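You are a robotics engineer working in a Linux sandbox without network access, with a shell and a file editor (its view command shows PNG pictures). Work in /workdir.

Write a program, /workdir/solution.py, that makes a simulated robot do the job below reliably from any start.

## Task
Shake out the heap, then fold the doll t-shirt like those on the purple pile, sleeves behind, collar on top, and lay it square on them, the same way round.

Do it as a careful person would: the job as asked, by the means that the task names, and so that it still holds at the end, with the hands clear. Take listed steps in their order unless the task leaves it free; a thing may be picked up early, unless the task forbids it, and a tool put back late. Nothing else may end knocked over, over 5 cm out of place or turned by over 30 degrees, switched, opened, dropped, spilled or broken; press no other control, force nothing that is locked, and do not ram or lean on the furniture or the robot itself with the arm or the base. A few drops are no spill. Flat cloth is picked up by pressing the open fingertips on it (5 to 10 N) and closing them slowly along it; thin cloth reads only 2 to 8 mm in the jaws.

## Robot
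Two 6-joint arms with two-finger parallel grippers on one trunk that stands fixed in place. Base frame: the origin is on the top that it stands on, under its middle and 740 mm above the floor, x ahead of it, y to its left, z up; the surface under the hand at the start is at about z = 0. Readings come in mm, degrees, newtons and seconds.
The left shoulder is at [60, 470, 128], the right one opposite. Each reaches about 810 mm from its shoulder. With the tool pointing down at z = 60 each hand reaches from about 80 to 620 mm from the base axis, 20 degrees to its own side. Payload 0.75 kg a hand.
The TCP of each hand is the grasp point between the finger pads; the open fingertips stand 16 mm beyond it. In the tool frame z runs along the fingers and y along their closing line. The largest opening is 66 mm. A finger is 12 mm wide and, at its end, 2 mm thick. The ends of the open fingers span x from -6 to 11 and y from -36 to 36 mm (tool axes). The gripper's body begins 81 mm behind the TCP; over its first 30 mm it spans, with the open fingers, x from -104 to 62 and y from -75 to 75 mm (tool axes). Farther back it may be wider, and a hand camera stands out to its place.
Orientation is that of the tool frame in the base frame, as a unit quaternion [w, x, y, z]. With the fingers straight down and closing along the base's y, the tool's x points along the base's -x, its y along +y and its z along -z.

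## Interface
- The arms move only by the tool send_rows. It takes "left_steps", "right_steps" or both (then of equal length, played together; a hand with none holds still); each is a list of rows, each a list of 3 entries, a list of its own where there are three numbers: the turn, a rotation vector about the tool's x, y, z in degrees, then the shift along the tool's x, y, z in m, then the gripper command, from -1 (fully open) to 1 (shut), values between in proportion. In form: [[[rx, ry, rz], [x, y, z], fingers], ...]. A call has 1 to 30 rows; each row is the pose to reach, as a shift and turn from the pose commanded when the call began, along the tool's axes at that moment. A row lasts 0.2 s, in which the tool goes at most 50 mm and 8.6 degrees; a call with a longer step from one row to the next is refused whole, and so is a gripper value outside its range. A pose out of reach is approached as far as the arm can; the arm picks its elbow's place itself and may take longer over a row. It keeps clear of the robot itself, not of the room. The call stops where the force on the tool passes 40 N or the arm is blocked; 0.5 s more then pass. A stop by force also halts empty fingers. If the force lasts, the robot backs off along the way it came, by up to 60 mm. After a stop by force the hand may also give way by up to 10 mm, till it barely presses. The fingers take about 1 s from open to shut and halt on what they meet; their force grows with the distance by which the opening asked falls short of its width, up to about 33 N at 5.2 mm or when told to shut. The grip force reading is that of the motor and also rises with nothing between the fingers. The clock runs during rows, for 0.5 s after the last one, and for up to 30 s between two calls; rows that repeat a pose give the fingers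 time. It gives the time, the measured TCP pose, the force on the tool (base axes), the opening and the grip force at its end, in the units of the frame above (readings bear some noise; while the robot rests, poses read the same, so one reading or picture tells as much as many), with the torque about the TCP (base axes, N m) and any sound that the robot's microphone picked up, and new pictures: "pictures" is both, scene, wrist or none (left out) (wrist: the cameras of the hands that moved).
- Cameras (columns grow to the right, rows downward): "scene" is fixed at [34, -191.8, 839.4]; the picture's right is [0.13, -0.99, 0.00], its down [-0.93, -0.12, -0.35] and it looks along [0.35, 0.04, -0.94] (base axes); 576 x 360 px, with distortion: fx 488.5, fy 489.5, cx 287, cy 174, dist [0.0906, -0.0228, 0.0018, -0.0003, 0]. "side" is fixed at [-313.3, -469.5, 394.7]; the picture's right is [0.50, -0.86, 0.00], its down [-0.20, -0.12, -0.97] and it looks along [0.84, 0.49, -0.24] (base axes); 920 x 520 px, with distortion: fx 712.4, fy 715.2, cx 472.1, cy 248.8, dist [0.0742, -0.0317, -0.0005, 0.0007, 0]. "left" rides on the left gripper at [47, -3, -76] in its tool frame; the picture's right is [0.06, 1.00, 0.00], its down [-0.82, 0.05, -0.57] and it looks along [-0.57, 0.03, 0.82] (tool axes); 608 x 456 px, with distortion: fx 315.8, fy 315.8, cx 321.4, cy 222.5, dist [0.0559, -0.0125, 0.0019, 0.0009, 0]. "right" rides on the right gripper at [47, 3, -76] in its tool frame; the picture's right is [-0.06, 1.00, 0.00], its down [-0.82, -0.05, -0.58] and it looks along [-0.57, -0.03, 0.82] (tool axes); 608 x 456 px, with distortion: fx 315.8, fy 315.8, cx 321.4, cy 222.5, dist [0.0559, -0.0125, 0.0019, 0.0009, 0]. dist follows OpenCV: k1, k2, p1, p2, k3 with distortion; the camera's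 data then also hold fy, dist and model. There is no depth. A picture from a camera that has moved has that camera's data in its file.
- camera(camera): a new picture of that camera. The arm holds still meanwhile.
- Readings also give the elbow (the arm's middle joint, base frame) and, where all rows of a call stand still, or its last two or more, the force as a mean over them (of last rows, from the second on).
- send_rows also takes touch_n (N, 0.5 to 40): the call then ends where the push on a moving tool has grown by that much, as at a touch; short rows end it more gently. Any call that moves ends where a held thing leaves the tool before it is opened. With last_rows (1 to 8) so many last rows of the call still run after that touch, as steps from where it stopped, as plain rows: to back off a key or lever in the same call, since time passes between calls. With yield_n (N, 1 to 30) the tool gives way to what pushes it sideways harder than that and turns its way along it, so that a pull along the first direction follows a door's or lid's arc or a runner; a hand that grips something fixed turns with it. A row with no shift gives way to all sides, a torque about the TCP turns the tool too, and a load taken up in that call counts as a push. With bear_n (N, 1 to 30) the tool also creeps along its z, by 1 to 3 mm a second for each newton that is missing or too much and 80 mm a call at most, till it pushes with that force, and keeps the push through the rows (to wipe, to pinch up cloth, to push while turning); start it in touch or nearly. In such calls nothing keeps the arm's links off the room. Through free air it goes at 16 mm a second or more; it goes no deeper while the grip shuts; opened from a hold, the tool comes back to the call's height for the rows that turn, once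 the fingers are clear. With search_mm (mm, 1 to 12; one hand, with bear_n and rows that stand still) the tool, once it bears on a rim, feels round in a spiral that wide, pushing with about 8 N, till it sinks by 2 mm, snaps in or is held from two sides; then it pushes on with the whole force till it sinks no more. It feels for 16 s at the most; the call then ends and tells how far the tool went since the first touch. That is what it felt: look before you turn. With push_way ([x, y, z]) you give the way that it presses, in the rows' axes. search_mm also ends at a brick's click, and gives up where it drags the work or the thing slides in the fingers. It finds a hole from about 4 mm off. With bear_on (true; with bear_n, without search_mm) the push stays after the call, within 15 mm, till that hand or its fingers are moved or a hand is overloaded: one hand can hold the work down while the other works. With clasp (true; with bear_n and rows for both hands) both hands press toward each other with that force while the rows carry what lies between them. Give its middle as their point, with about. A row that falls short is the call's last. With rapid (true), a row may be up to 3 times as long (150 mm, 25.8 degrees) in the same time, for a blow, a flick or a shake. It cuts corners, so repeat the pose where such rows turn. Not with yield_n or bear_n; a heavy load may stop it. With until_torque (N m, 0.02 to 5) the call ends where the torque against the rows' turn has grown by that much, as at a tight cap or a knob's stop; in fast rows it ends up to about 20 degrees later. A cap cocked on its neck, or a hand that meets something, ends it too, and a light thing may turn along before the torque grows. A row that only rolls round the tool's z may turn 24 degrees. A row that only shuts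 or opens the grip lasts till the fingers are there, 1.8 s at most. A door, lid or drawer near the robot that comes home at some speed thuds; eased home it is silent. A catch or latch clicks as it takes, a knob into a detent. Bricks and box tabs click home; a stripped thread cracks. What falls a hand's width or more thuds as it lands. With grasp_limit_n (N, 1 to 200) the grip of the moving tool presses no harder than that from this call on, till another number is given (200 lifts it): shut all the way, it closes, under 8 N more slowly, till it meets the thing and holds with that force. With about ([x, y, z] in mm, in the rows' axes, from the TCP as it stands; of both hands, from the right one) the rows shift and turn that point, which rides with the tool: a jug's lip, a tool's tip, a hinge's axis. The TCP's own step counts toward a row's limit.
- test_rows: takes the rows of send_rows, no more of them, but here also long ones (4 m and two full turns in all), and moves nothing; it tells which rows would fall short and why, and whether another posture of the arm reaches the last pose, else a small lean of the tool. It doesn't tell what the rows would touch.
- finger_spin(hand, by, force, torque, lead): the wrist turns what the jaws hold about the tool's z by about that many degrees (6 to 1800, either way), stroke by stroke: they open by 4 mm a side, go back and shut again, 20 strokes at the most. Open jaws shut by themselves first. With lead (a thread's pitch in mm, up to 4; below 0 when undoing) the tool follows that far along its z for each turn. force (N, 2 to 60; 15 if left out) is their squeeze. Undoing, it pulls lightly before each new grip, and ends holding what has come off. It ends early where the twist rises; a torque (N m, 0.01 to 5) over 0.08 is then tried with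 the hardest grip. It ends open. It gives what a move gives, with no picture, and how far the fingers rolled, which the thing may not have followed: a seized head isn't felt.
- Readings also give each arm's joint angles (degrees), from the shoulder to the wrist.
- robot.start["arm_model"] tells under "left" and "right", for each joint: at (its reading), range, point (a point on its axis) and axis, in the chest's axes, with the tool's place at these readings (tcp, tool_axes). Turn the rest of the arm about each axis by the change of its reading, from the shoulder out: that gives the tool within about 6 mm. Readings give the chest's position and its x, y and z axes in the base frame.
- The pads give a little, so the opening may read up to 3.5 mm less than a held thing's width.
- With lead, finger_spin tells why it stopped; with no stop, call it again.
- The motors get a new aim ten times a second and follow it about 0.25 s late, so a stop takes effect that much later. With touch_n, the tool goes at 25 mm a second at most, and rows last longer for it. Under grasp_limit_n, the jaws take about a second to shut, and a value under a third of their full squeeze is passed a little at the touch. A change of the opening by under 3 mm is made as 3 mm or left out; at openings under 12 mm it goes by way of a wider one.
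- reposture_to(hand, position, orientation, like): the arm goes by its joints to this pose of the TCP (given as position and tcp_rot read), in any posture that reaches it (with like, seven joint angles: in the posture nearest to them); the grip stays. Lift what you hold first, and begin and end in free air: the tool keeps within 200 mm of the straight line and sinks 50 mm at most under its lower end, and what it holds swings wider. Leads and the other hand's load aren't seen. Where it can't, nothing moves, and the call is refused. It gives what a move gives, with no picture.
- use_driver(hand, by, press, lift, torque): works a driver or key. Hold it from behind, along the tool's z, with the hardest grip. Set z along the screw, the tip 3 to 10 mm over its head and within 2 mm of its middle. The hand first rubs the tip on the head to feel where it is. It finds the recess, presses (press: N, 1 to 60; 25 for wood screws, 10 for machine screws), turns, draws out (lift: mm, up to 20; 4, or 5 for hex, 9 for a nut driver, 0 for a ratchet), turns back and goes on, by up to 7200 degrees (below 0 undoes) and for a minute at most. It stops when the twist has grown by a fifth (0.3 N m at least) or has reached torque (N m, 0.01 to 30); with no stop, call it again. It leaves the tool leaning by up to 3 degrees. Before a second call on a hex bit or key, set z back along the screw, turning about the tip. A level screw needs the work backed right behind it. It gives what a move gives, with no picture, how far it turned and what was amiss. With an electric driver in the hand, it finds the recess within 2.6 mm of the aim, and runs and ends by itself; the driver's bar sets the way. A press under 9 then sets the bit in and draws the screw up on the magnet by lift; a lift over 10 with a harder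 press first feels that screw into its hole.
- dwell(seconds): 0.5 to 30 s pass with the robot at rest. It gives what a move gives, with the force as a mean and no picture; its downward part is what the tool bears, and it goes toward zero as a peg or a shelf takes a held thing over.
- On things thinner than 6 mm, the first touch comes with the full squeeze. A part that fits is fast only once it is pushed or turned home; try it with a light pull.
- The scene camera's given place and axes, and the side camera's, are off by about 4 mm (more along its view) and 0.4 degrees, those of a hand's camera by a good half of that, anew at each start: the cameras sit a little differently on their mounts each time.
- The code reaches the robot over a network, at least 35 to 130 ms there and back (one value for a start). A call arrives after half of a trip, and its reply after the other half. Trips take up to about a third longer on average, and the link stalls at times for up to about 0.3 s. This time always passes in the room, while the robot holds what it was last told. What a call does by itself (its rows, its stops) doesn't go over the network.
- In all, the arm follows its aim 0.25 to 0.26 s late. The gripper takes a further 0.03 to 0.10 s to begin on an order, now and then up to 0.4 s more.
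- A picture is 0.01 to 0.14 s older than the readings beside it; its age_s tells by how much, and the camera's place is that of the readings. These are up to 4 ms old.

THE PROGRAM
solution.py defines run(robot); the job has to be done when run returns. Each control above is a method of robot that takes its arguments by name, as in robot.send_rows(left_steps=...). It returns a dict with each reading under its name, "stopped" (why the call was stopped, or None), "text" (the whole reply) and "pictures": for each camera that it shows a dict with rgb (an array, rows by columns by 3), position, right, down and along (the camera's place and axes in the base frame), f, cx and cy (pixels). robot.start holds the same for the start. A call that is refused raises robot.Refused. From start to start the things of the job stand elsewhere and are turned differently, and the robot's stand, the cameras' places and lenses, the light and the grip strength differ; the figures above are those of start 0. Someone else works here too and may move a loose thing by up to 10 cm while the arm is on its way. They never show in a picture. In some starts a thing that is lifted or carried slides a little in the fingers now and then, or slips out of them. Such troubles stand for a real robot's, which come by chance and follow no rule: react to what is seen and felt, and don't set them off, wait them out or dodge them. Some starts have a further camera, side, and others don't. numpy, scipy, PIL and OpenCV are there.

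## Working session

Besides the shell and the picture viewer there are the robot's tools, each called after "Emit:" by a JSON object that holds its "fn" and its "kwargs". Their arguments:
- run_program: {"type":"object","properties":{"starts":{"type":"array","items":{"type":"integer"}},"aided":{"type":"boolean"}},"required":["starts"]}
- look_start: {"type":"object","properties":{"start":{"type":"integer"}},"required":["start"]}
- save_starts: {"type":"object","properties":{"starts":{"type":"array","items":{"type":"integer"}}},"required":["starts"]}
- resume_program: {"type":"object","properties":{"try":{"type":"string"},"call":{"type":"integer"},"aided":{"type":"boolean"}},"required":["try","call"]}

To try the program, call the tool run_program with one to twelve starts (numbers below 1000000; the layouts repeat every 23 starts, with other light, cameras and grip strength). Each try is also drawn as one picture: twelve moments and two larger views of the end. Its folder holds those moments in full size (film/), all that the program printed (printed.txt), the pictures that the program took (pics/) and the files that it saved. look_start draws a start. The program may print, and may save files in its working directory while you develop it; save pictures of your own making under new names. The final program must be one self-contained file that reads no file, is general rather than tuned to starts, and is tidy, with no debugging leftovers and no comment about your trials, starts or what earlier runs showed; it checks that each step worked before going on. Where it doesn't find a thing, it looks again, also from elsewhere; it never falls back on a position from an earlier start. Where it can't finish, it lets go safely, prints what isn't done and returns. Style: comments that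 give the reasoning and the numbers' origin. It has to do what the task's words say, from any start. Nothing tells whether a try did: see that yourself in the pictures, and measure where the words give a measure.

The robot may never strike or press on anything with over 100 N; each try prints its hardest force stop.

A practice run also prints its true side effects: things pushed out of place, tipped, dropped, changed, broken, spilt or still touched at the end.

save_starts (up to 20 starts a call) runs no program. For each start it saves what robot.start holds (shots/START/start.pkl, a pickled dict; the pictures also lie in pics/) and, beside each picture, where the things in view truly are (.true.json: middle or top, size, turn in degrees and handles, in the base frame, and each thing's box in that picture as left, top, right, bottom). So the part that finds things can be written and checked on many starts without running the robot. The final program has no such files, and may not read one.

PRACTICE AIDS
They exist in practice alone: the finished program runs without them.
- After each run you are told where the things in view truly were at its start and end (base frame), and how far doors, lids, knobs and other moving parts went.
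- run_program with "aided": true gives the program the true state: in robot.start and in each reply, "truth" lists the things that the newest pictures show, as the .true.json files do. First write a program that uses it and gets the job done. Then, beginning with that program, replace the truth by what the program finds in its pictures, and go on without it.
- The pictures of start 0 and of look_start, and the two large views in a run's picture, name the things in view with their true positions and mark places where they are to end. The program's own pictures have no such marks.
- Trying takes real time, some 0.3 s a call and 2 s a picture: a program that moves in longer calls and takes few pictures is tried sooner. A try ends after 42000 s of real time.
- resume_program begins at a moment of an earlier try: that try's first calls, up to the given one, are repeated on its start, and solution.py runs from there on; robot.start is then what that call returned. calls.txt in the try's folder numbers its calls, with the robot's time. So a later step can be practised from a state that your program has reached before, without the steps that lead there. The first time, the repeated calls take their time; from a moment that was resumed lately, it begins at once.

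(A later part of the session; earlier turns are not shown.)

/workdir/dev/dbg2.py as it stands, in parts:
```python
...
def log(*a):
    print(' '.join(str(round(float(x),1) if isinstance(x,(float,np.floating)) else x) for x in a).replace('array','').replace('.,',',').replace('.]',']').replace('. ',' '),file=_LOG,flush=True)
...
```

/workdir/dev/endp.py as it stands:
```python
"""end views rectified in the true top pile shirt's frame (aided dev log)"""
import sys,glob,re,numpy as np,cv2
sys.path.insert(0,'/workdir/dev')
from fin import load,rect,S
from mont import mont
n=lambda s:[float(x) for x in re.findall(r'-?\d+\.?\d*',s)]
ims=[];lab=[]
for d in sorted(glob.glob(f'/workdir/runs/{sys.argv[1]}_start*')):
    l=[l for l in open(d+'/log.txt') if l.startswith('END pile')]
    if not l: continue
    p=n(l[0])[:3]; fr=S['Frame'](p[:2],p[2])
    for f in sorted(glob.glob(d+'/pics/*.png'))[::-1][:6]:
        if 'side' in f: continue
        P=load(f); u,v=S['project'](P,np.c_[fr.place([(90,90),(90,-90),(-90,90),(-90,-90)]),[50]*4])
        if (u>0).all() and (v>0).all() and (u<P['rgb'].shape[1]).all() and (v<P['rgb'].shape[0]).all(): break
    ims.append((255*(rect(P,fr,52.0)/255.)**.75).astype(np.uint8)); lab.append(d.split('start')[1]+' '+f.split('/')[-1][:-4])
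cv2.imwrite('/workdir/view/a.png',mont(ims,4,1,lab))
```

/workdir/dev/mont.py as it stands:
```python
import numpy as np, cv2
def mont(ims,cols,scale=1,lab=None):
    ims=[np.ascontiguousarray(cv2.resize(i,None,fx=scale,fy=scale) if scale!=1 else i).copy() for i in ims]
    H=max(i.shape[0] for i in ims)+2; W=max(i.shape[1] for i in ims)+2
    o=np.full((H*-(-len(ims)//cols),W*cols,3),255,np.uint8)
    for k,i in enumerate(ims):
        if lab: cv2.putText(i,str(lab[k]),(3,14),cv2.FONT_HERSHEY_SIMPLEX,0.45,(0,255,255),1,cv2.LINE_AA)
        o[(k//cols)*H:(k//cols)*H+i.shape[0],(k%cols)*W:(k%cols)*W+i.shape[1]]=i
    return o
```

Emit:
{"fn": "run_program", "kwargs": {"starts": [333,241,313,252,309,217,256,240,326,318,322,330], "aided": true}}

```text
start 333: the program ran to its end; ended at 330 s after 179 calls; force stops 0; side effects: none; picture: runs/066_start333/film.png
truly, at the start (base frame, mm): purple doll t-shirt middle [390.0, -195.0, 21.0], its own corners (two of the hem, then the upper outer ends) [[303.0, -243.0, 2.0], [355.0, -250.0, 21.0], [445.0, -305.0, 3.0], [393.0, -95.0, 1.0]], the middle of its top edge [459.0, -256.0, 8.0], 26% lying open; blue eye middle [364.0, 353.0, 64.0], turned -90.0 degrees; eye clamp middle [351.0, 335.0, 58.0], turned -90.0 degrees; blue eye middle [364.0, 317.0, 64.0], turned -90.0 degrees; folded doll t-shirt middle [390.0, -464.0, 30.0], turned -111.0 degrees; leaflet middle [639.0, 335.0, 133.0], turned -90.0 degrees; folded doll t-shirt middle [398.0, -469.0, 10.0], turned -114.0 degrees; scrap tray middle [285.0, 200.0, 11.0], turned -86.0 degrees
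truly, at the end (base frame, mm): purple doll t-shirt middle [364.0, -463.0, 52.0], its own corners (two of the hem, then the upper outer ends) [[440.0, -437.0, 50.0], [420.0, -507.0, 48.0], [388.0, -468.0, 45.0], [404.0, -494.0, 55.0]], the middle of its top edge [457.0, -484.0, 42.0], 29% lying open; blue eye middle [364.0, 353.0, 64.0], turned -90.0 degrees; blue eye middle [364.0, 317.0, 64.0], turned -90.0 degrees; scrap tray middle [285.0, 200.0, 11.0], turned -86.0 degrees; folded doll t-shirt middle [382.0, -467.0, 30.0], turned -110.0 degrees; leaflet middle [639.0, 335.0, 133.0], turned -90.0 degrees; folded doll t-shirt middle [375.0, -476.0, 10.0], turned -109.0 degrees
The shirt lies folded on the pile.

start 241: the program ran to its end; ended at 416 s after 218 calls; force stops 10, the hardest at 59 N; side effects: doll pile was pushed out of place; picture: runs/066_start241/film.png
truly, at the start (base frame, mm): purple doll t-shirt middle [390.0, -195.0, 21.0], its own corners (two of the hem, then the upper outer ends) [[303.0, -243.0, 2.0], [355.0, -250.0, 21.0], [445.0, -305.0, 3.0], [393.0, -95.0, 1.0]], the middle of its top edge [459.0, -256.0, 8.0], 26% lying open; blue eye middle [364.0, 353.0, 64.0], turned -90.0 degrees; eye clamp middle [351.0, 335.0, 58.0], turned -90.0 degrees; blue eye middle [364.0, 317.0, 64.0], turned -90.0 degrees; folded doll t-shirt middle [390.0, -464.0, 30.0], turned -111.0 degrees; folded doll t-shirt middle [398.0, -469.0, 10.0], turned -114.0 degrees; leaflet middle [639.0, 335.0, 133.0], turned -90.0 degrees; scrap tray middle [285.0, 200.0, 11.0], turned -86.0 degrees
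truly, at the end (base frame, mm): purple doll t-shirt middle [242.0, -183.0, 52.0], its own corners (two of the hem, then the upper outer ends) [[286.0, -125.0, 51.0], [324.0, -176.0, 50.0], [255.0, -191.0, 54.0], [264.0, -150.0, 47.0]], the middle of its top edge [314.0, -126.0, 43.0], 29% lying open; blue eye middle [364.0, 353.0, 64.0], turned -90.0 degrees; blue eye middle [364.0, 317.0, 64.0], turned -90.0 degrees; scrap tray middle [285.0, 200.0, 11.0], turned -86.0 degrees; leaflet middle [639.0, 335.0, 133.0], turned -90.0 degrees; folded doll t-shirt middle [252.0, -176.0, 30.0], turned -55.0 degrees; folded doll t-shirt middle [254.0, -183.0, 10.0], turned -55.0 degrees
Not done: the pile is not back in its place, as the pile could not be pushed into place

start 313: the program ran to its end; ended at 283 s after 133 calls; force stops 0; side effects: none; picture: runs/066_start313/film.png
truly, at the start (base frame, mm): purple doll t-shirt middle [361.0, -126.0, 21.0], its own corners (two of the hem, then the upper outer ends) [[334.0, -223.0, 2.0], [375.0, -190.0, 21.0], [477.0, -165.0, 3.0], [291.0, -55.0, 1.0]], the middle of its top edge [452.0, -121.0, 8.0], 27% lying open; scrap tray middle [235.0, 200.0, 11.0], turned -86.0 degrees; folded doll t-shirt middle [405.0, -473.0, 30.0], turned -120.0 degrees; folded doll t-shirt middle [413.0, -474.0, 10.0], turned -123.0 degrees
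truly, at the end (base frame, mm): purple doll t-shirt middle [389.0, -468.0, 54.0], its own corners (two of the hem, then the upper outer ends) [[487.0, -470.0, 45.0], [413.0, -526.0, 49.0], [396.0, -483.0, 58.0], [426.0, -471.0, 46.0]], the middle of its top edge [469.0, -511.0, 43.0], 29% lying open; scrap tray middle [235.0, 200.0, 11.0], turned -86.0 degrees; leaflet middle [589.0, 335.0, 133.0], turned -90.0 degrees; folded doll t-shirt middle [406.0, -471.0, 30.0], turned -121.0 degrees; folded doll t-shirt middle [399.0, -473.0, 10.0], turned -121.0 degrees
The shirt lies folded on the pile.

start 252: the program ran to its end; ended at 341 s after 168 calls; force stops 0; side effects: none; picture: runs/066_start252/film.png
truly, at the start (base frame, mm): purple doll t-shirt middle [342.0, -105.0, 21.0], its own corners (two of the hem, then the upper outer ends) [[256.0, -156.0, 2.0], [309.0, -160.0, 21.0], [400.0, -213.0, 3.0], [342.0, -5.0, 1.0]], the middle of its top edge [412.0, -164.0, 8.0], 26% lying open; scrap tray middle [235.0, 200.0, 11.0], turned -86.0 degrees; folded doll t-shirt middle [307.0, -406.0, 30.0], turned -66.0 degrees; folded doll t-shirt middle [313.0, -394.0, 10.0], turned -69.0 degrees
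truly, at the end (base frame, mm): purple doll t-shirt middle [302.0, -409.0, 51.0], its own corners (two of the hem, then the upper outer ends) [[358.0, -360.0, 50.0], [369.0, -427.0, 50.0], [338.0, -388.0, 45.0], [344.0, -398.0, 54.0]], the middle of its top edge [383.0, -362.0, 43.0], 32% lying open; scrap tray middle [235.0, 200.0, 11.0], turned -86.0 degrees; leaflet middle [589.0, 335.0, 133.0], turned -90.0 degrees; folded doll t-shirt middle [311.0, -396.0, 30.0], turned -71.0 degrees; folded doll t-shirt middle [315.0, -401.0, 10.0], turned -67.0 degrees
The shirt lies folded on the pile.

start 309: the program ran to its end; ended at 343 s after 174 calls; force stops 3, the hardest at 40 N; side effects: none; picture: runs/066_start309/film.png
truly, at the start (base frame, mm): purple doll t-shirt middle [326.0, -125.0, 21.0], its own corners (two of the hem, then the upper outer ends) [[254.0, -195.0, 2.0], [306.0, -188.0, 21.0], [407.0, -218.0, 3.0], [302.0, -28.0, 1.0]], the middle of its top edge [407.0, -167.0, 8.0], 27% lying open; blue eye middle [314.0, 353.0, 64.0], turned -90.0 degrees; folded doll t-shirt middle [377.0, -479.0, 30.0], turned -112.0 degrees; blue eye middle [314.0, 317.0, 64.0], turned -90.0 degrees; folded doll t-shirt middle [385.0, -483.0, 10.0], turned -115.0 degrees; leaflet middle [589.0, 335.0, 133.0], turned -90.0 degrees; scrap tray middle [235.0, 200.0, 11.0], turned -86.0 degrees
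truly, at the end (base frame, mm): purple doll t-shirt middle [373.0, -489.0, 52.0], its own corners (two of the hem, then the upper outer ends) [[448.0, -468.0, 43.0], [427.0, -519.0, 44.0], [426.0, -461.0, 49.0], [390.0, -530.0, 53.0]], the middle of its top edge [466.0, -521.0, 42.0], 29% lying open; blue eye middle [314.0, 353.0, 64.0], turned -90.0 degrees; blue eye middle [314.0, 317.0, 64.0], turned -90.0 degrees; scrap tray middle [235.0, 200.0, 11.0], turned -86.0 degrees; leaflet middle [589.0, 335.0, 133.0], turned -90.0 degrees; folded doll t-shirt middle [392.0, -488.0, 30.0], turned -112.0 degrees; folded doll t-shirt middle [386.0, -497.0, 10.0], turned -112.0 degrees
The shirt lies folded on the pile.

start 217: the program ran to its end; ended at 325 s after 164 calls; force stops 0; side effects: none; picture: runs/066_start217/film.png
truly, at the start (base frame, mm): purple doll t-shirt middle [326.0, -125.0, 21.0], its own corners (two of the hem, then the upper outer ends) [[254.0, -195.0, 2.0], [306.0, -187.0, 21.0], [407.0, -218.0, 3.0], [302.0, -28.0, 1.0]], the middle of its top edge [407.0, -166.0, 8.0], 27% lying open; blue eye middle [314.0, 353.0, 64.0], turned -90.0 degrees; blue eye middle [314.0, 317.0, 64.0], turned -90.0 degrees; leaflet middle [589.0, 335.0, 133.0], turned -90.0 degrees; folded doll t-shirt middle [377.0, -479.0, 30.0], turned -112.0 degrees; folded doll t-shirt middle [385.0, -483.0, 10.0], turned -115.0 degrees; scrap tray middle [235.0, 200.0, 11.0], turned -86.0 degrees
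truly, at the end (base frame, mm): purple doll t-shirt middle [372.0, -477.0, 53.0], its own corners (two of the hem, then the upper outer ends) [[451.0, -474.0, 57.0], [426.0, -529.0, 49.0], [403.0, -467.0, 46.0], [385.0, -505.0, 52.0]], the middle of its top edge [456.0, -508.0, 43.0], 29% lying open; blue eye middle [314.0, 353.0, 64.0], turned -90.0 degrees; blue eye middle [314.0, 317.0, 64.0], turned -90.0 degrees; scrap tray middle [235.0, 200.0, 11.0], turned -86.0 degrees; leaflet middle [589.0, 335.0, 133.0], turned -90.0 degrees; folded doll t-shirt middle [384.0, -477.0, 30.0], turned -110.0 degrees; folded doll t-shirt middle [381.0, -486.0, 10.0], turned -111.0 degrees
The shirt lies folded on the pile.

start 256: the program ran to its end; ended at 271 s after 142 calls; force stops 0; side effects: none; picture: runs/066_start256/film.png
truly, at the start (base frame, mm): purple doll t-shirt middle [383.0, -135.0, 21.0], its own corners (two of the hem, then the upper outer ends) [[299.0, -189.0, 2.0], [351.0, -192.0, 21.0], [444.0, -242.0, 3.0], [380.0, -35.0, 1.0]], the middle of its top edge [455.0, -192.0, 8.0], 27% lying open; folded doll t-shirt middle [301.0, -444.0, 30.0], turned -82.0 degrees; folded doll t-shirt middle [310.0, -436.0, 10.0], turned -85.0 degrees; scrap tray middle [235.0, 200.0, 11.0], turned -86.0 degrees
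truly, at the end (base frame, mm): purple doll t-shirt middle [291.0, -446.0, 51.0], its own corners (two of the hem, then the upper outer ends) [[352.0, -411.0, 52.0], [344.0, -464.0, 49.0], [347.0, -422.0, 47.0], [328.0, -485.0, 55.0]], the middle of its top edge [386.0, -446.0, 42.0], 30% lying open; blue eye middle [314.0, 317.0, 64.0], turned -90.0 degrees; scrap tray middle [235.0, 200.0, 11.0], turned -86.0 degrees; leaflet middle [589.0, 335.0, 133.0], turned -90.0 degrees; folded doll t-shirt middle [303.0, -445.0, 30.0], turned -85.0 degrees; folded doll t-shirt middle [310.0, -434.0, 10.0], turned -87.0 degrees
The shirt lies folded on the pile.

start 240: the program ran to its end; ended at 307 s after 160 calls; force stops 0; side effects: none; picture: runs/066_start240/film.png
truly, at the start (base frame, mm): purple doll t-shirt middle [326.0, -125.0, 21.0], its own corners (two of the hem, then the upper outer ends) [[254.0, -195.0, 2.0], [306.0, -187.0, 21.0], [407.0, -218.0, 3.0], [302.0, -28.0, 1.0]], the middle of its top edge [407.0, -166.0, 8.0], 27% lying open; blue eye middle [314.0, 353.0, 64.0], turned -90.0 degrees; blue eye middle [314.0, 317.0, 64.0], turned -90.0 degrees; leaflet middle [589.0, 335.0, 133.0], turned -90.0 degrees; folded doll t-shirt middle [377.0, -479.0, 30.0], turned -112.0 degrees; folded doll t-shirt middle [385.0, -483.0, 10.0], turned -115.0 degrees; scrap tray middle [235.0, 200.0, 11.0], turned -86.0 degrees
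truly, at the end (base frame, mm): purple doll t-shirt middle [361.0, -453.0, 52.0], its own corners (two of the hem, then the upper outer ends) [[437.0, -448.0, 50.0], [435.0, -498.0, 49.0], [397.0, -437.0, 50.0], [380.0, -488.0, 52.0]], the middle of its top edge [447.0, -475.0, 44.0], 27% lying open; blue eye middle [314.0, 353.0, 64.0], turned -90.0 degrees; blue eye middle [314.0, 317.0, 64.0], turned -90.0 degrees; scrap tray middle [235.0, 200.0, 11.0], turned -86.0 degrees; leaflet middle [589.0, 335.0, 133.0], turned -90.0 degrees; folded doll t-shirt middle [390.0, -471.0, 30.0], turned -108.0 degrees; folded doll t-shirt middle [379.0, -480.0, 10.0], turned -114.0 degrees
The shirt lies folded on the pile.

start 326: the program ran to its end; ended at 257 s after 134 calls; force stops 0; side effects: none; picture: runs/066_start326/film.png
truly, at the start (base frame, mm): purple doll t-shirt middle [297.0, -161.0, 21.0], its own corners (two of the hem, then the upper outer ends) [[255.0, -252.0, 2.0], [301.0, -226.0, 21.0], [406.0, -218.0, 3.0], [240.0, -79.0, 1.0]], the middle of its top edge [388.0, -170.0, 8.0], 26% lying open; blue eye middle [314.0, 353.0, 64.0], turned -90.0 degrees; folded doll t-shirt middle [339.0, -481.0, 30.0], turned -104.0 degrees; blue eye middle [314.0, 317.0, 64.0], turned -90.0 degrees; folded doll t-shirt middle [348.0, -487.0, 10.0], turned -107.0 degrees; leaflet middle [589.0, 335.0, 133.0], turned -90.0 degrees; scrap tray middle [235.0, 200.0, 11.0], turned -86.0 degrees
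truly, at the end (base frame, mm): purple doll t-shirt middle [330.0, -478.0, 52.0], its own corners (two of the hem, then the upper outer ends) [[403.0, -467.0, 48.0], [368.0, -532.0, 50.0], [371.0, -499.0, 46.0], [378.0, -452.0, 50.0]], the middle of its top edge [423.0, -497.0, 42.0], 31% lying open; blue eye middle [314.0, 353.0, 64.0], turned -90.0 degrees; blue eye middle [314.0, 317.0, 64.0], turned -90.0 degrees; scrap tray middle [235.0, 200.0, 11.0], turned -86.0 degrees; leaflet middle [589.0, 335.0, 133.0], turned -90.0 degrees; folded doll t-shirt middle [344.0, -476.0, 30.0], turned -104.0 degrees; folded doll t-shirt middle [342.0, -485.0, 10.0], turned -104.0 degrees
The shirt lies folded on the pile.

start 318: the program ran to its end; ended at 260 s after 126 calls; force stops 0; side effects: none; picture: runs/066_start318/film.png
truly, at the start (base frame, mm): purple doll t-shirt middle [358.0, -210.0, 21.0], its own corners (two of the hem, then the upper outer ends) [[308.0, -297.0, 2.0], [356.0, -275.0, 21.0], [462.0, -276.0, 3.0], [309.0, -123.0, 1.0]], the middle of its top edge [448.0, -227.0, 8.0], 27% lying open; blue eye middle [314.0, 353.0, 64.0], turned -90.0 degrees; folded doll t-shirt middle [444.0, -480.0, 30.0], turned -62.0 degrees; blue eye middle [314.0, 317.0, 64.0], turned -90.0 degrees; folded doll t-shirt middle [449.0, -470.0, 10.0], turned -65.0 degrees; leaflet middle [589.0, 335.0, 133.0], turned -90.0 degrees; scrap tray middle [235.0, 200.0, 11.0], turned -86.0 degrees
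truly, at the end (base frame, mm): purple doll t-shirt middle [442.0, -475.0, 52.0], its own corners (two of the hem, then the upper outer ends) [[490.0, -428.0, 52.0], [516.0, -472.0, 49.0], [455.0, -419.0, 50.0], [488.0, -490.0, 54.0]], the middle of its top edge [522.0, -424.0, 42.0], 28% lying open; blue eye middle [314.0, 353.0, 64.0], turned -90.0 degrees; blue eye middle [314.0, 317.0, 64.0], turned -90.0 degrees; scrap tray middle [235.0, 200.0, 11.0], turned -86.0 degrees; leaflet middle [589.0, 335.0, 133.0], turned -90.0 degrees; folded doll t-shirt middle [453.0, -467.0, 30.0], turned -60.0 degrees; folded doll t-shirt middle [453.0, -467.0, 10.0], turned -62.0 degrees
The shirt lies folded on the pile.

start 322: the program ran to its end; ended at 287 s after 140 calls; force stops 0; side effects: none; picture: runs/066_start322/film.png
truly, at the start (base frame, mm): purple doll t-shirt middle [400.0, -124.0, 21.0], its own corners (two of the hem, then the upper outer ends) [[365.0, -219.0, 2.0], [409.0, -189.0, 21.0], [513.0, -172.0, 3.0], [336.0, -48.0, 1.0]], the middle of its top edge [491.0, -126.0, 8.0], 26% lying open; blue eye middle [314.0, 353.0, 64.0], turned -90.0 degrees; blue eye middle [314.0, 317.0, 64.0], turned -90.0 degrees; folded doll t-shirt middle [313.0, -485.0, 30.0], turned -68.0 degrees; folded doll t-shirt middle [319.0, -473.0, 10.0], turned -70.0 degrees; leaflet middle [589.0, 335.0, 133.0], turned -90.0 degrees; scrap tray middle [235.0, 200.0, 11.0], turned -86.0 degrees
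truly, at the end (base frame, mm): purple doll t-shirt middle [300.0, -478.0, 53.0], its own corners (two of the hem, then the upper outer ends) [[355.0, -440.0, 52.0], [370.0, -500.0, 49.0], [356.0, -481.0, 47.0], [348.0, -496.0, 58.0]], the middle of its top edge [385.0, -441.0, 42.0], 29% lying open; blue eye middle [314.0, 353.0, 64.0], turned -90.0 degrees; blue eye middle [314.0, 317.0, 64.0], turned -90.0 degrees; scrap tray middle [235.0, 200.0, 11.0], turned -86.0 degrees; leaflet middle [589.0, 335.0, 133.0], turned -90.0 degrees; folded doll t-shirt middle [313.0, -468.0, 30.0], turned -69.0 degrees; folded doll t-shirt middle [315.0, -462.0, 10.0], turned -71.0 degrees
The shirt lies folded on the pile.

start 330: the program ran to its end; ended at 259 s after 138 calls; force stops 0; side effects: none; picture: runs/066_start330/film.png
truly, at the start (base frame, mm): purple doll t-shirt middle [363.0, -123.0, 21.0], its own corners (two of the hem, then the upper outer ends) [[305.0, -205.0, 2.0], [355.0, -187.0, 21.0], [460.0, -198.0, 3.0], [321.0, -32.0, 1.0]], the middle of its top edge [451.0, -148.0, 8.0], 26% lying open; blue eye middle [314.0, 353.0, 64.0], turned -90.0 degrees; blue eye middle [314.0, 317.0, 64.0], turned -90.0 degrees; leaflet middle [589.0, 335.0, 133.0], turned -90.0 degrees; folded doll t-shirt middle [375.0, -488.0, 30.0], turned -107.0 degrees; folded doll t-shirt middle [383.0, -494.0, 10.0], turned -110.0 degrees; scrap tray middle [235.0, 200.0, 11.0], turned -86.0 degrees
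truly, at the end (base frame, mm): purple doll t-shirt middle [363.0, -489.0, 53.0], its own corners (two of the hem, then the upper outer ends) [[441.0, -466.0, 51.0], [423.0, -507.0, 52.0], [382.0, -518.0, 55.0], [384.0, -508.0, 57.0]], the middle of its top edge [455.0, -503.0, 43.0], 28% lying open; blue eye middle [314.0, 353.0, 64.0], turned -90.0 degrees; blue eye middle [314.0, 317.0, 64.0], turned -90.0 degrees; scrap tray middle [235.0, 200.0, 11.0], turned -86.0 degrees; leaflet middle [589.0, 335.0, 133.0], turned -90.0 degrees; folded doll t-shirt middle [373.0, -485.0, 30.0], turned -100.0 degrees; folded doll t-shirt middle [372.0, -492.0, 10.0], turned -98.0 degrees
The shirt lies folded on the pile.
```

```bash
cd /workdir && cp dev/final_063.py solution.py; for r in 241 309; do echo == $r; grep -E "^(pinch| band)" runs/066_start$r/log.txt | cut -c1-130; grep -E "plan|down|  e \[|TEXT|tilt|SLID|BROUGHT|^PILE" runs/066_start$r/log.txt | cut -c1-130 | awk '/plan|SLID|BROUGHT/{printf "\n"} {printf "%s |",$0}' | sed -E 's/ +/ /g; s/TEXT stopped in row ([0-9]+) \(right hand\): the force on the tool passed/STOP\1/g' | cut -c1-330; echo; done
```

```text
== 241
pinch t=21.0 | l [ 382 -102    3] e=[12  8  7] w=4.2 | r [ 449 -277    4] e=[4 3 7] w=3.4
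pinch t=84.0 | l [419  67   3] e=[ 1 -2  7] w=4.8 | r [ 331 -196    4] e=[5 3 7] w=4.4
pinch t=112.3 | l [308  95   2] e=[ 2 -1  7] w=4.4 | r [ 228 -163    5] e=[7 3 7] w=4.9
pinch t=255.6 | l [488 -36   7] e=[-2  1  7] w=8.6 | r [ 527 -114   14] e=[6 0 7] w=8.7
 band -66.8 66.8 grips [ 6 36] [ -1 -47] mid -0.7 z 6.9 13.5 closed [([ 6, 34]), ([  1, -45])]
PILE |PILE [ 391 -448] -26.0 2.0 1.0 |PILE |PILE [ 393 -442] -28.0 2.9 1.0 |
 plan 752.5 [(2, 115, 34), (1, 232, 17)] | down [3 1 0] | e [ 8 -10 -2] 13.7 | e [ 1 2 -2] 11.7 | e [-1 3 -1] 10.7 | tilt 10.0 flip -180.0 |PILE |PILE [ 291 -413] -1.2 2.6 1.0 |
 plan 493.9 [(1, 170, 30), (1, 58, -4)] | down [6 1 1] | e [ 0 -1 1] 6.8 | e [ 1 -5 -0] 15.8 | e [ 3 -2 -1] 7.8 | tilt 10.0 flip 0.0 |PILE |PILE [ 228 -231] 31.1 3.6 0.9 |
 plan 337.5 [(1, 28, -4), (0, 29, -2)] | down [ 4 -0 -1] | e [ 6 -2 -0] 6.3 | tilt 10.0 flip 0.0 |PILE |PILE [ 199 -186] 31.9 3.9 0.9 |
 plan 339.3 [(3, 25, -1), (0, 33, -5)] | down [ 5 -1 -1] | e [ 3 -2 -3] 11.1 | tilt 10.0 flip 0.0 |PILE |PILE [ 205 -198] 30.0 3.0 0.9 |
 plan 289.5 [(0, 38, -5)] | down [ 6 -1 1] | e [ 3 -5 0] 6.2 | tilt 10.0 flip 0.0 |PILE [ 253 -193] 38.7 4.0 0.9 |
 plan 409.2 [(1, 35, -7), (3, 30, -6)] | down [ 5 -1 -0] | e [ 5 -3 -1] 8.3 | tilt 10.0 flip 0.0 |PILE [ 244 -179] 35.7 3.9 0.9 |
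BROUGHT 1.6 [ 6 11 11] 233.0 |
SLID 1.3 | down [ 4 1 -1] | STOP3 [1 5 2] [ 159 -242 20] | e [-37 -23 -0] 5.4 | tilt 10.0 flip 0.0 |PILE [ 244 -179] 36.7 3.4 0.9 |
 plan 745.3 [(0, 82, 12), (3, 357, -77)] | down [2 0 0] | STOP3 [-0 3 7] [ 164 -256 20] | e [-58 -34 -1] 7.7 | e [-101 -62 -1] 7.7 | tilt 10.0 flip 0.0 |PILE [ 244 -179] 36.9 3.4 0.9 |
 plan 746.6 [(0, 82, 12), (3, 357, -77)] | down [ 1 1 -0] | STOP3 [0 3 2] [ 166 -253 20] | e [-57 -31 -1] 3.8 | e [-100 -59 -1] 3.8 | tilt 10.0 flip 0.0 |PILE [ 244 -179] 37.1 3.4 0.9 |
 plan 748.6 [(0, 82, 12), (3, 358, -77)] | down [2 1 1] | STOP3 [0 4 4] [ 165 -256 20] | e [-57 -34 -1] 5.3 | e [-101 -62 -1] 5.3 | tilt 10.0 flip 0.0 |PILE [ 244 -178] 37.3 3.5 0.9 |
 plan 754.9 [(0, 82, 12), (3, 360, -77)] | down [ 0 1 -0] | STOP3 [0 4 2] [ 164 -254 20] | e [-59 -33 -1] 5.0 | e [-102 -61 -1] 5.0 | tilt 10.0 flip 0.0 |PILE [ 244 -178] 37.5 3.4 0.9 |
 plan 755.8 [(0, 69, 15), (3, 358, -81)] | down [-0 1 0] | STOP3 [1 3 0] [ 168 -257 20] | e [-62 -32 -1] 3.3 | e [-95 -52 -1] 3.3 | tilt 10.0 flip 0.0 |PILE [ 244 -178] 37.3 3.5 0.9 |
 plan 755.5 [(0, 82, 12), (3, 360, -77)] | down [ 1 1 -1] | STOP3 [2 5 2] [ 164 -253 20] | e [-58 -33 -1] 6.2 | e [-101 -61 -1] 6.2 | tilt 10.0 flip 0.0 |PILE [ 244 -179] 36.5 3.5 0.9 |
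 plan 744.7 [(0, 82, 12), (3, 356, -76)] | down [1 1 0] | STOP3 [-0 1 2] [ 164 -256 20] | e [-58 -34 -1] 2.5 | e [-101 -62 -1] 2.5 | tilt 10.0 flip 0.0 |PILE [ 244 -179] 36.7 3.4 0.9 |
 plan 745.4 [(0, 82, 12), (3, 357, -77)] | down [1 1 1] | STOP3 [3 6 1] [ 165 -254 20] | e [-57 -32 -1] 6.4 | e [-100 -60 -1] 6.4 | tilt 10.0 flip 0.0 |PILE [ 244 -179] 36.9 3.4 0.9 |
 plan 746.8 [(0, 82, 12), (3, 357, -77)] | down [-1 1 1] | STOP3 [0 4 4] [ 162 -255 20] | e [-60 -33 -1] 5.2 | e [-103 -61 -1] 5.2 | tilt 10.0 flip 0.0 |PILE [ 244 -179] 37.1 3.5 0.9 |

== 309
pinch t=18.2 | l [287 -60   6] e=[ 1 -6  7] w=4.4 | r [ 400 -188    6] e=[3 5 7] w=0.0
pinch t=27.9 | r [ 405 -192    5] e=[2 3 7] w=5.6
pinch t=79.0 | l [418  33   2] e=[2 0 7] w=4.0 | r [ 343 -221    5] e=[5 1 7] w=4.0
pinch t=112.8 | l [314  60   2] e=[7 1 7] w=3.6 | r [ 239 -207    4] e=[5 1 7] w=3.2
pinch t=255.5 | l [460 -39   7] e=[5 5 7] w=5.6 | r [ 504 -122   12] e=[ 5 -2  7] w=6.8
 band -61.3 61.3 grips [ 1 35] [ -2 -46] mid 4.7 z 6.7 12.7 closed [([ 6, 34]), ([  0, -43])]
PILE [ 375 -462] -21.0 3.9 0.9 |PILE [ 375 -463] -22.0 4.0 0.9 |
 plan 781.6 [(2, 97, 22), (1, 265, 26)] | down [ 2 -2 -0] | e [ 4 -5 -2] 13.7 | e [-1 1 -3] 11.2 | tilt 10.0 flip -180.0 |PILE [ 277 -459] 13.0 3.6 1.0 |
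 plan 612.8 [(1, 97, -7), (1, 178, 20)] | down [ 4 -1 1] | e [ 1 -3 -1] 8.9 | e [ 2 -1 -1] 6.8 | tilt -17.5 flip 0.0 |PILE [ 257 -356] 12.7 3.8 0.9 |
 plan 455.5 [(1, 74, -8), (1, 97, 22)] | down [ 3 -0 -1] | e [ 1 -3 0] 6.3 | e [-4 -4 -0] 7.0 | tilt 10.0 flip 0.0 |PILE [ 261 -281] 6.4 3.8 0.9 |
 plan 265.1 [(1, 99, 20)] | down [ 4 -1 -0] | STOP4 [1 0 4] [ 260 -401 18] | e [-20 -69 -2] 4.5 | e [ -28 -123 -2] 4.5 | tilt 10.0 flip 0.0 |PILE [ 260 -281] 5.4 3.8 0.9 |
 plan 268.1 [(1, 99, 21)] | down [ 1 1 -1] | STOP3 [3 2 2] [ 256 -409 19] | e [-24 -77 -2] 4.4 | e [ -33 -130 -2] 4.4 | tilt 10.0 flip 0.0 |PILE [ 261 -281] 4.9 3.8 0.9 |
 plan 270.9 [(1, 99, 21)] | down [ 2 -1 0] | e [-2 -4 1] 6.8 | STOP3 [7 5 2] [ 290 -297 20] | e [ -0 -19 -1] 8.7 | tilt 10.0 flip 0.0 |PILE [ 257 -199] 23.6 3.7 0.9 |
BROUGHT 1.6 [ 13 -20 -3] 221.9 |
SLID 14.5 | down [ 1 1 -2] | e [-3 -5 -0] 7.2 | tilt 10.0 flip 0.0 |PILE [ 272 -189] 29.6 2.6 1.0 |
 plan 605.5 [(3, 97, 7), (3, 212, -58)] | down [ 1 -1 -1] | e [-2 -0 -3] 12.4 | e [-3 0 1] 11.9 | tilt 10.0 flip 180.0 |PILE [ 339 -265] 45.0 3.8 1.0 |
 plan 576.9 [(1, 29, -4), (3, 240, -62)] | down [-1 -2 -0] | e [ 3 -5 -1] 11.5 | tilt 10.0 flip -180.0 |PILE [ 328 -250] 43.5 3.6 1.0 |
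 plan 467.8 [(3, 230, -68)] | down [1 1 1] | e [-3 -2 -0] 8.3 | e [-2 -1 -0] 7.3 | e [-1 0 0] 4.9 | e [ 2 1 -1] 7.3 | e [-2 -0 -6] 12.3 | tilt 10.0 flip 180.0 |PILE [ 382 -472] -20.5 4.5 1.0 |
BROUGHT 1.0 [10 -6 2] 340.8 |
```

```bash
cd /workdir && for r in 333 252 217 240 313 256 326 318 322 330; do echo "== $r $(grep -E '^ band' runs/066_start$r/log.txt | sed -E 's/.* z ([^c]*)closed.*/z \1/')"; grep -E "plan|down|  e \[|TEXT|tilt|SLID" runs/066_start$r/log.txt | sed -E 's/plan [0-9.]+ \[(\([^)]*\)).*/plan \1/; s/  e \[ *(-?[0-9]+) +(-?[0-9]+) +(-?[0-9]+)\] ([0-9]+).*/\3@\4/; s/ down \[ *(-?[0-9]+) +(-?[0-9]+) +(-?[0-9]+)\]/d\3/' | awk '/plan|SLID/{printf " ||"} {printf " %s",$0}' | sed -E 's/ +/ /g; s/plan //g; s/tilt /t/g; s/ flip /f/g; s/\.0//g' | cut -c1-700; echo; done
```

```text
== 333 z 6.2 13.4 
 || (2, 115, 17) d-0 -2@12 -1@10 t10f-180 || (1, 260, 21) d-1 1@3 1@8 -0@6 2@7 t-7.5f0 || SLID 19.1 d1 0@7 t10f0 || (3, 82, 12) d-3 -3@11 -0@10 t10f180 || (1, 41, -3) d1 -1@11 -1@10 t10f-180 || (3, 290, -76) d1 1@8 0@4 -1@8 -2@3 -5@11 -2@11 t10f180

== 252 z 5.3 4.6 
 || (1, 220, 2) d1 -1@8 -1@7 0@2 3@7 t10f0 || (3, 25, 3) d0 -4@10 t10f180 || (1, 22, 6) d-1 1@6 t10f0 || SLID 9.4 d2 0@8 t10f0 || (3, 127, -25) d-1 -4@12 -2@12 0@10 t10f180 || (0, 25, 5) d2 1@6 t10f0 || (3, 116, 31) d2 -2@9 1@9 -1@7 t10f180 || (1, 31, 4) d-2 -2@10 t7.5f0

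== 217 z 6.3 13.5 
 || (2, 97, 22) d0 -2@13 -3@11 t10f-180 || (1, 115, -8) d1 -1@8 -0@8 t-20f0 || (1, 158, 12) d-1 -1@7 1@7 0@7 t10f0 || SLID 0 d1 -1@7 t10f0 || (3, 69, 0) d0 -5@13 -1@12 t10f180 || (3, 241, -72) d-2 1@9 0@10 -0@9 -0@5 -6@13 -0@12 t10f180 || (3, 33, -8) d-1 -6@12 -3@11 t10f180 || (1, 25, -3) d0 -1@6 t-5f0 || (3, 45, -5) d1 -6@11 -2@12 t10f180

== 240 z 6.9 13.1 
 || (2, 115, 17) d-2 -2@13 -2@12 t10f-180 || (1, 136, 0) d1 -0@2 -1@6 -0@4 t-22.5f0 || (1, 153, 12) d2 -2@8 0@5 0@7 t10f0 || SLID 22 d-0 1@8 t10f0 || (3, 115, 8) d3 -5@10 1@10 t10f180 || (1, 41, -6) d0 -2@11 -2@10 t10f-180 || (3, 269, -76) d-3 3@10 2@5 -0@5 -2@9 -5@10 0@11 t10f180 || (1, 21, -3) d0 -1@6 t-5f0

== 313 z 11.6 7.1 
 || (2, 136, 20) d-0 -3@13 -3@12 -0@10 t-2.5f-180 || (1, 240, 44) d0 0@6 1@8 0@8 -0@8 t5f0 || SLID 16.6 d-0 0@7 t10f0 || (0, 115, 8) d-0 1@12 1@10 t10f0 || (3, 359, -63) d-0 -2@12 -2@12 -3@13 -2@13 -0@13 t10f180

== 256 z 3.7 -2.0 
 TEXT stopped in row 4 (right hand): the held thing left the tool; [3 2 2] [ 448 -230 15] || (1, 264, 23) d0 -0@8 -1@3 3@6 0@7 t-10f0 || SLID 56 d-1 -0@7 1@7 t10f0 || (3, 120, -21) d-1 -4@11 -1@11 0@11 t10f180 || (3, 133, 15) d-0 -3@9 1@8 1@8 t10f180

== 326 z 7.5 6.7 
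 || (1, 205, 59) d1 -2@7 0@7 1@7 -1@8 -0@8 t-25f0 || (1, 118, -12) d-0 -3@9 -1@9 t10f-180 || SLID 4.5 d-1 0@6 t10f0 || (3, 82, 0) d-0 -2@11 -1@11 t10f180 || (3, 226, -32) d-1 -3@10 -1@10 0@9 2@10 t10f180

== 318 z 13.0 8.2 
 || (1, 166, 27) d-0 -2@10 -1@12 1@11 t-17.5f0 || (1, 195, -28) d-2 -2@9 -0@8 0@9 t10f-180 || SLID 8.2 d1 -0@8 t10f0 || (3, 353, -3) d2 -3@10 -1@10 2@10 2@1 5@8 t10f180

== 322 z 4.3 8.1 
 || (1, 115, -8) d3 -2@15 -2@11 t-27.5f0 || (1, 207, 14) d-0 -0@8 1@8 0@8 1@8 t10f0 || SLID 12.8 d1 -2@9 t10f0 || (3, 179, -29) d-0 -1@11 -1@12 -0@11 t10f180 || (3, 139, 33) d-1 -1@11 1@8 1@8 t10f180

== 330 z 9.6 6.2 
 || (2, 115, 8) d0 -3@12 -0@10 t10f-180 || (1, 276, 32) d0 0@1 0@7 0@7 -0@7 t-27.5f0 || SLID 0 d-0 -1@8 t10f0 || (3, 115, 8) d0 -3@12 1@10 t10f180 || (3, 203, -46) d0 -1@9 -0@9 -1@9 0@9 t10f180
```

```bash
cd /workdir && sed -n '/^ band/,$p' runs/066_start240/log.txt | grep -v -E "^  e |^ down|tilt|^  at|force" | cut -c1-250; grep -h -A1 "^MID" runs/066_start*/log.txt | tr '\n' ' ' | sed 's/MID/\nMID/g' | cut -c1-130; echo; python3 dev/endp.py 066
```

```text
 band -67.7 67.7 grips [ 5 37] [  0 -47] mid -2.7 z 6.9 13.1 closed [([ 9, 34]), ([  3, -44])]
MID -1.2 print -29.3 37.7 aside 0.0
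  true rel [([-8,  3,  1]), ([ 1, -4, -2])]
STEER [100  -3   1] 3.6 0.8
HELD pile [ 244 -191] 29.0 lower [([10, -8, -3])] corners [[-60, 72, 55], [-54, -80, 76], [76, -83, 61], [84, 67, 58]] oc [[70, 19, 50], [78, -25, 49], [28, 21, 49], [23, -31, 52]] neck [[90, -10, 46]] centre [[0, -4, 55]] top 89.0 {'lies_open': 0.26
dragged t=225.8 | l [ 151 -192   59] e=[28  5 -9] w=8.3 | r [ 208 -274   63] e=[-4  7 -6] w=7.7
 roll [3, 8] ends [([-72,  39]), ([-71, -54])]
TOP [91  3 -3] 3.5 [-95 -70] [95 93] in [ 233 -200] 27.7
LAID {'name': 'purple doll t-shirt', 'centre': [210.0, -199.0, 52.0], 'corners': [[109.0, -181.0, 32.0], [188.0, -295.0, 59.0], [315.0, -219.0, 67.0], [239.0, -92.0, 57.0]], 'top_z': 71.0, 'own_corners': [[259.0, -141.0, 50.0], [293.0, -176.0, 49.0],
OVER 0.3
SLID 22.0
PILE [ 264 -179] 31.7 2.6 1.0
  plan 640.8 [(3, 115, 8), (3, 226, -64)]
PILE [ 351 -257] 50.4 2.6 1.0
  true rel [([11,  7, -2]), ([-1, 12, -2])]
  off [15 -1 10] with [-6 -3] 0.0
  plan 620.6 [(1, 41, -6), (3, 273, -68)]
PILE [ 320 -232] 50.1 2.1 1.0
  off [-6 -1  6] with [-7 -2] -4.0
  plan 488.5 [(3, 269, -76)]
PILE [ 366 -488] -20.5 3.9 1.0
  true rel [([11, -1,  2]), ([ 5, -5, -4])]
  off [-14 -26   6] with [-8 -1] -7.6
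  plan 446.8 [(1, 21, -3)]
PILE [ 375 -466] -18.0 3.6 1.0
  true rel [([15,  0,  0]), ([  8, -12,  -6])]
  off [-6  3  6] with [-5  6] -11.2
BROUGHT 1.2 [-15   3   6] 304.8
END pile [ 390 -471] -18.0 lower [([ -8, -12,  -6])] corners [[-97, -65, 64], [52, -60, 64], [43, 89, 54], [-112, 71, 44]] oc [[38, 36, 50], [51, -12, 49], [-4, 34, 50], [-4, -19, 52]] neck [[55, 14, 44]] centre [[-33, 8, 52]] top 72.0 {'lies_open': 

MID 0.0 print aside 0.0   true rel [([-4, -8, -0]), ([  5, -14,  -0])] -- 
MID -1.2 print -29.3 37.7 aside 0.0   true rel [([-8,  3,  1]), ([ 1, -4, -2])] -- 
MID 0.0 print aside 0.0   true rel [([ 8, -2, -1]), ([ 6, -9, -1])] -- 
MID -8.9 print aside 0.0   true rel [([-11,  -2,  -3]), ([ 1, -4,  1])] -- 
MID -45.0 print -39.1 44.4 aside 2.6   true rel [([-47,   8,   0]), ([ 2,  9, -1])] -- 
MID -8.1 print -33.2 34.8 aside 0.0   true rel [([ -9, -12,   0]), ([  4, -16,   1])] -- 
MID -5.4 print -30.6 39.1 aside 0.0   true rel [([-5,  8,  1]), ([2, 4, 2])] -- 
MID -2.6 print aside 0.0   true rel [([-10,  -3,   0]), ([-2, -7, -2])] -- 
MID 0.0 print aside 0.0   true rel [([-8,  8, -0]), ([8, 7, 2])] -- 
MID 0.0 print aside 0.0   true rel [([-2,  7,  2]), ([5, 6, 2])] -- 
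MID -1.2 print -31.2 -11.5 aside 0.0   true rel [([-4, -9, -0]), ([ -1, -12,   1])] -- 
MID -16.0 print aside 0.0   true rel [([-7, -9, -5]), ([ 13, -16,  -2])] 
```

View /workdir/view/a.png

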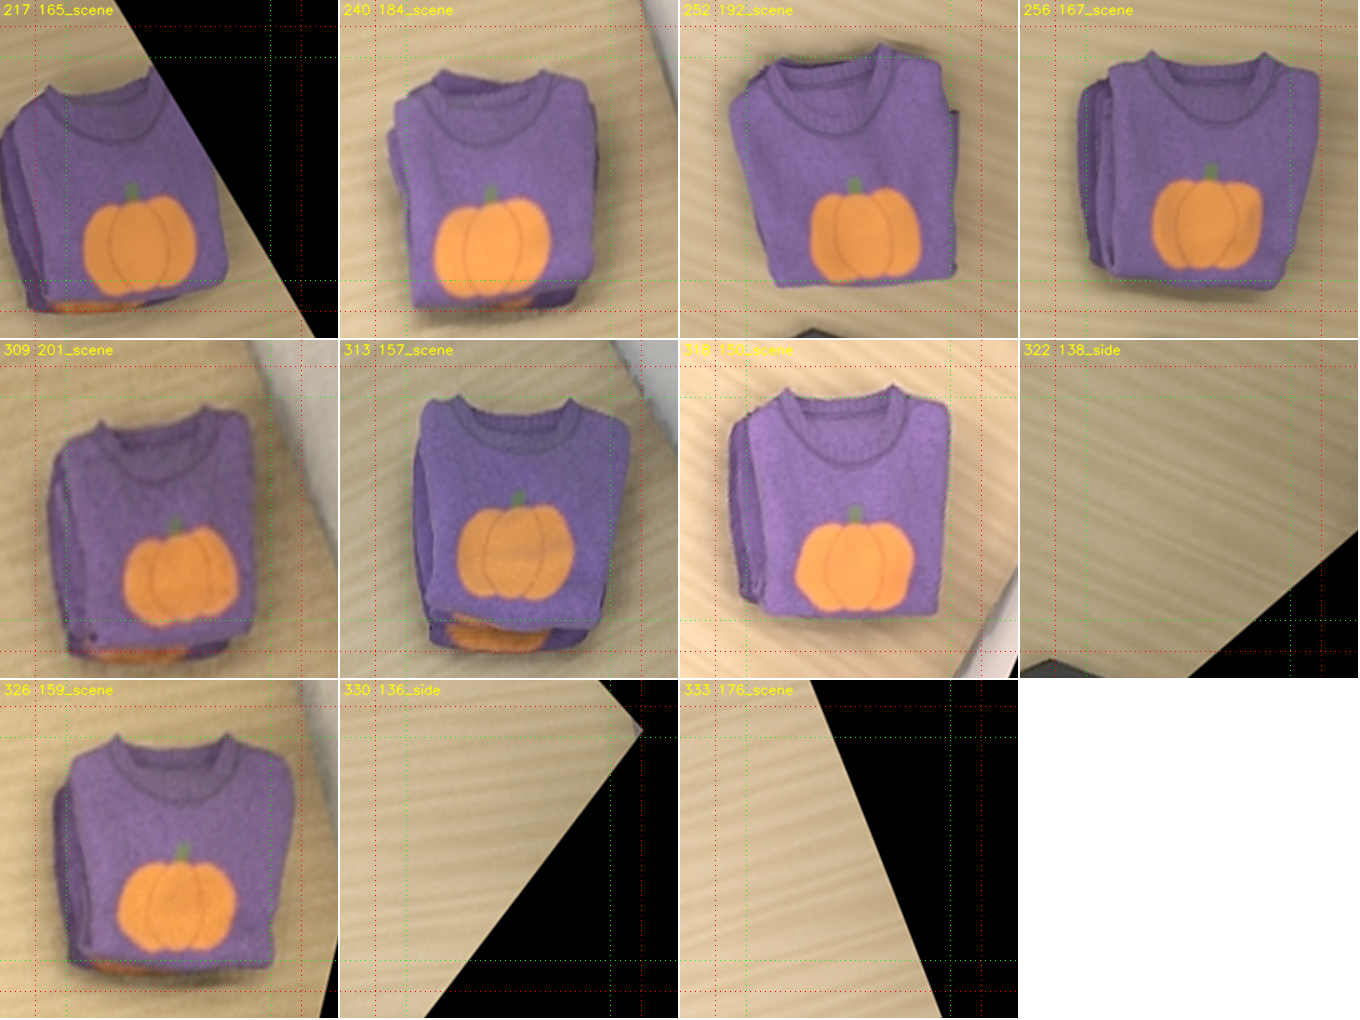

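```bash
cd /workdir && cat > dev/ahead.py <<'EOF'
import glob,re,numpy as np
n=lambda s:[float(x) for x in re.findall(r'-?\d+\.?\d*',s)]
rows=[]
for d in sorted(glob.glob('/workdir/runs/0[4-6]*_start*')):
    try: L=open(d+'/log.txt').read().split('\n')
    except: continue
    e=[l for l in L if l.startswith('END pile')]; dr=[l for l in L if l.startswith('dragged')]
    if not e or not dr or int(d[14:17])<41: continue
    g=lambda l,k:n(re.search(k+r' (\[\[.*?\]\])',l).group(1))
    neck=g(e[-1],'neck'); c=g(e[-1],'centre'); cs=np.array(g(e[-1],'corners')).reshape(4,3)
    H=[l for l in L if l.startswith('HELD pile')]; hc=g(H[-1],'centre')[0] if H else np.nan
    el,er=[n(x)[:3] for x in re.findall(r'e=(\[.*?\])',dr[-1])]
    sl=[n(l)[0] for l in L if l.startswith('SLID')]; mid=[n(l)[0] for l in L if l.startswith('MID')]
    rows.append((d[14:],neck[0],c[0],np.sort(cs[:,0])[:2].mean(),hc,el[0],er[0],sl[-1] if sl else np.nan,mid[-1] if mid else np.nan))
a=np.array([r[1:] for r in rows]); np.set_printoptions(precision=1,suppress=True,linewidth=170)
print(len(a),'neck centre fold heldc el er slid mid\n',np.nanmean(a,0),'\n',np.nanstd(a,0))
rows.sort(key=lambda r:r[1])
for r in rows[:9]+rows[-6:]: print(r[0],np.array(r[1:]))
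for r in rows:
    if r[0].endswith('240'): print(r[0],np.array(r[1:]))
EOF
python3 dev/ahead.py; ls runs/066_start240/pics | grep png | sed -n '26,40p' | tr '\n' ' '
```

```text
102 neck centre fold heldc el er slid mid
 [ 81.  -12.5 -88.8   9.1   2.5   1.2  10.4  -6.7] 
 [ 6.8  7.   7.  10.7  5.6  2.6 11.   8.1]
066_start240 [  55.   -33.  -104.5    0.    28.    -4.    22.    -1.2]
047_start240 [ 68.  -24.  -97.5  -6.    9.   -5.    7.8  -3. ]
046_start240 [ 69.  -24.  -91.   -6.   12.   -2.    4.8  -3. ]
061_start321 [  69.   -26.  -101.     3.     7.     3.    33.3  -13.9]
042_start224 [  70.   -26.  -101.    -3.     0.     3.    20.    -8.3]
056_start256 [  72.   -24.  -101.    -1.     8.    -3.    24.9   -8.2]
042_start225 [ 73.  -17.  -95.5  -1.    7.    3.    4.3   0. ]
056_start309 [ 73.  -19.  -96.    0.   10.   -2.    9.6  -2.5]
062_start321 [ 73.  -20.  -98.   -4.   14.    1.   19.3   0. ]
046_start228 [ 92.  -7. -79.   8.  -2.   2.   0.   0.]
046_start252 [ 93.    7.  -67.5  36.    3.    1.    0.   -6.8]
045_start228 [ 94.   -1.  -75.   14.    0.    1.    3.2   0. ]
062_start322 [ 98.   10.  -70.5  25.    4.    6.   16.7   0. ]
045_start159 [100.    1.  -77.5  31.   -2.    2.    6.6 -19.1]
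045_start134 [102.   18.  -59.5  35.   -4.    1.   14.5   0. ]
066_start240 [  55.   -33.  -104.5    0.    28.    -4.    22.    -1.2]
047_start240 [ 68.  -24.  -97.5  -6.    9.   -5.    7.8  -3. ]
046_start240 [ 69.  -24.  -91.   -6.   12.   -2.    4.8  -3. ]
114_left.png 115_right.png 121_right.png 126_right.png 132_side.png 135_side.png 137_scene.png 139_side.png 142_scene.png 143_side.png 149_scene.png 157_scene.png 164_scene.png 176_scene.png 182_scene.png 
```

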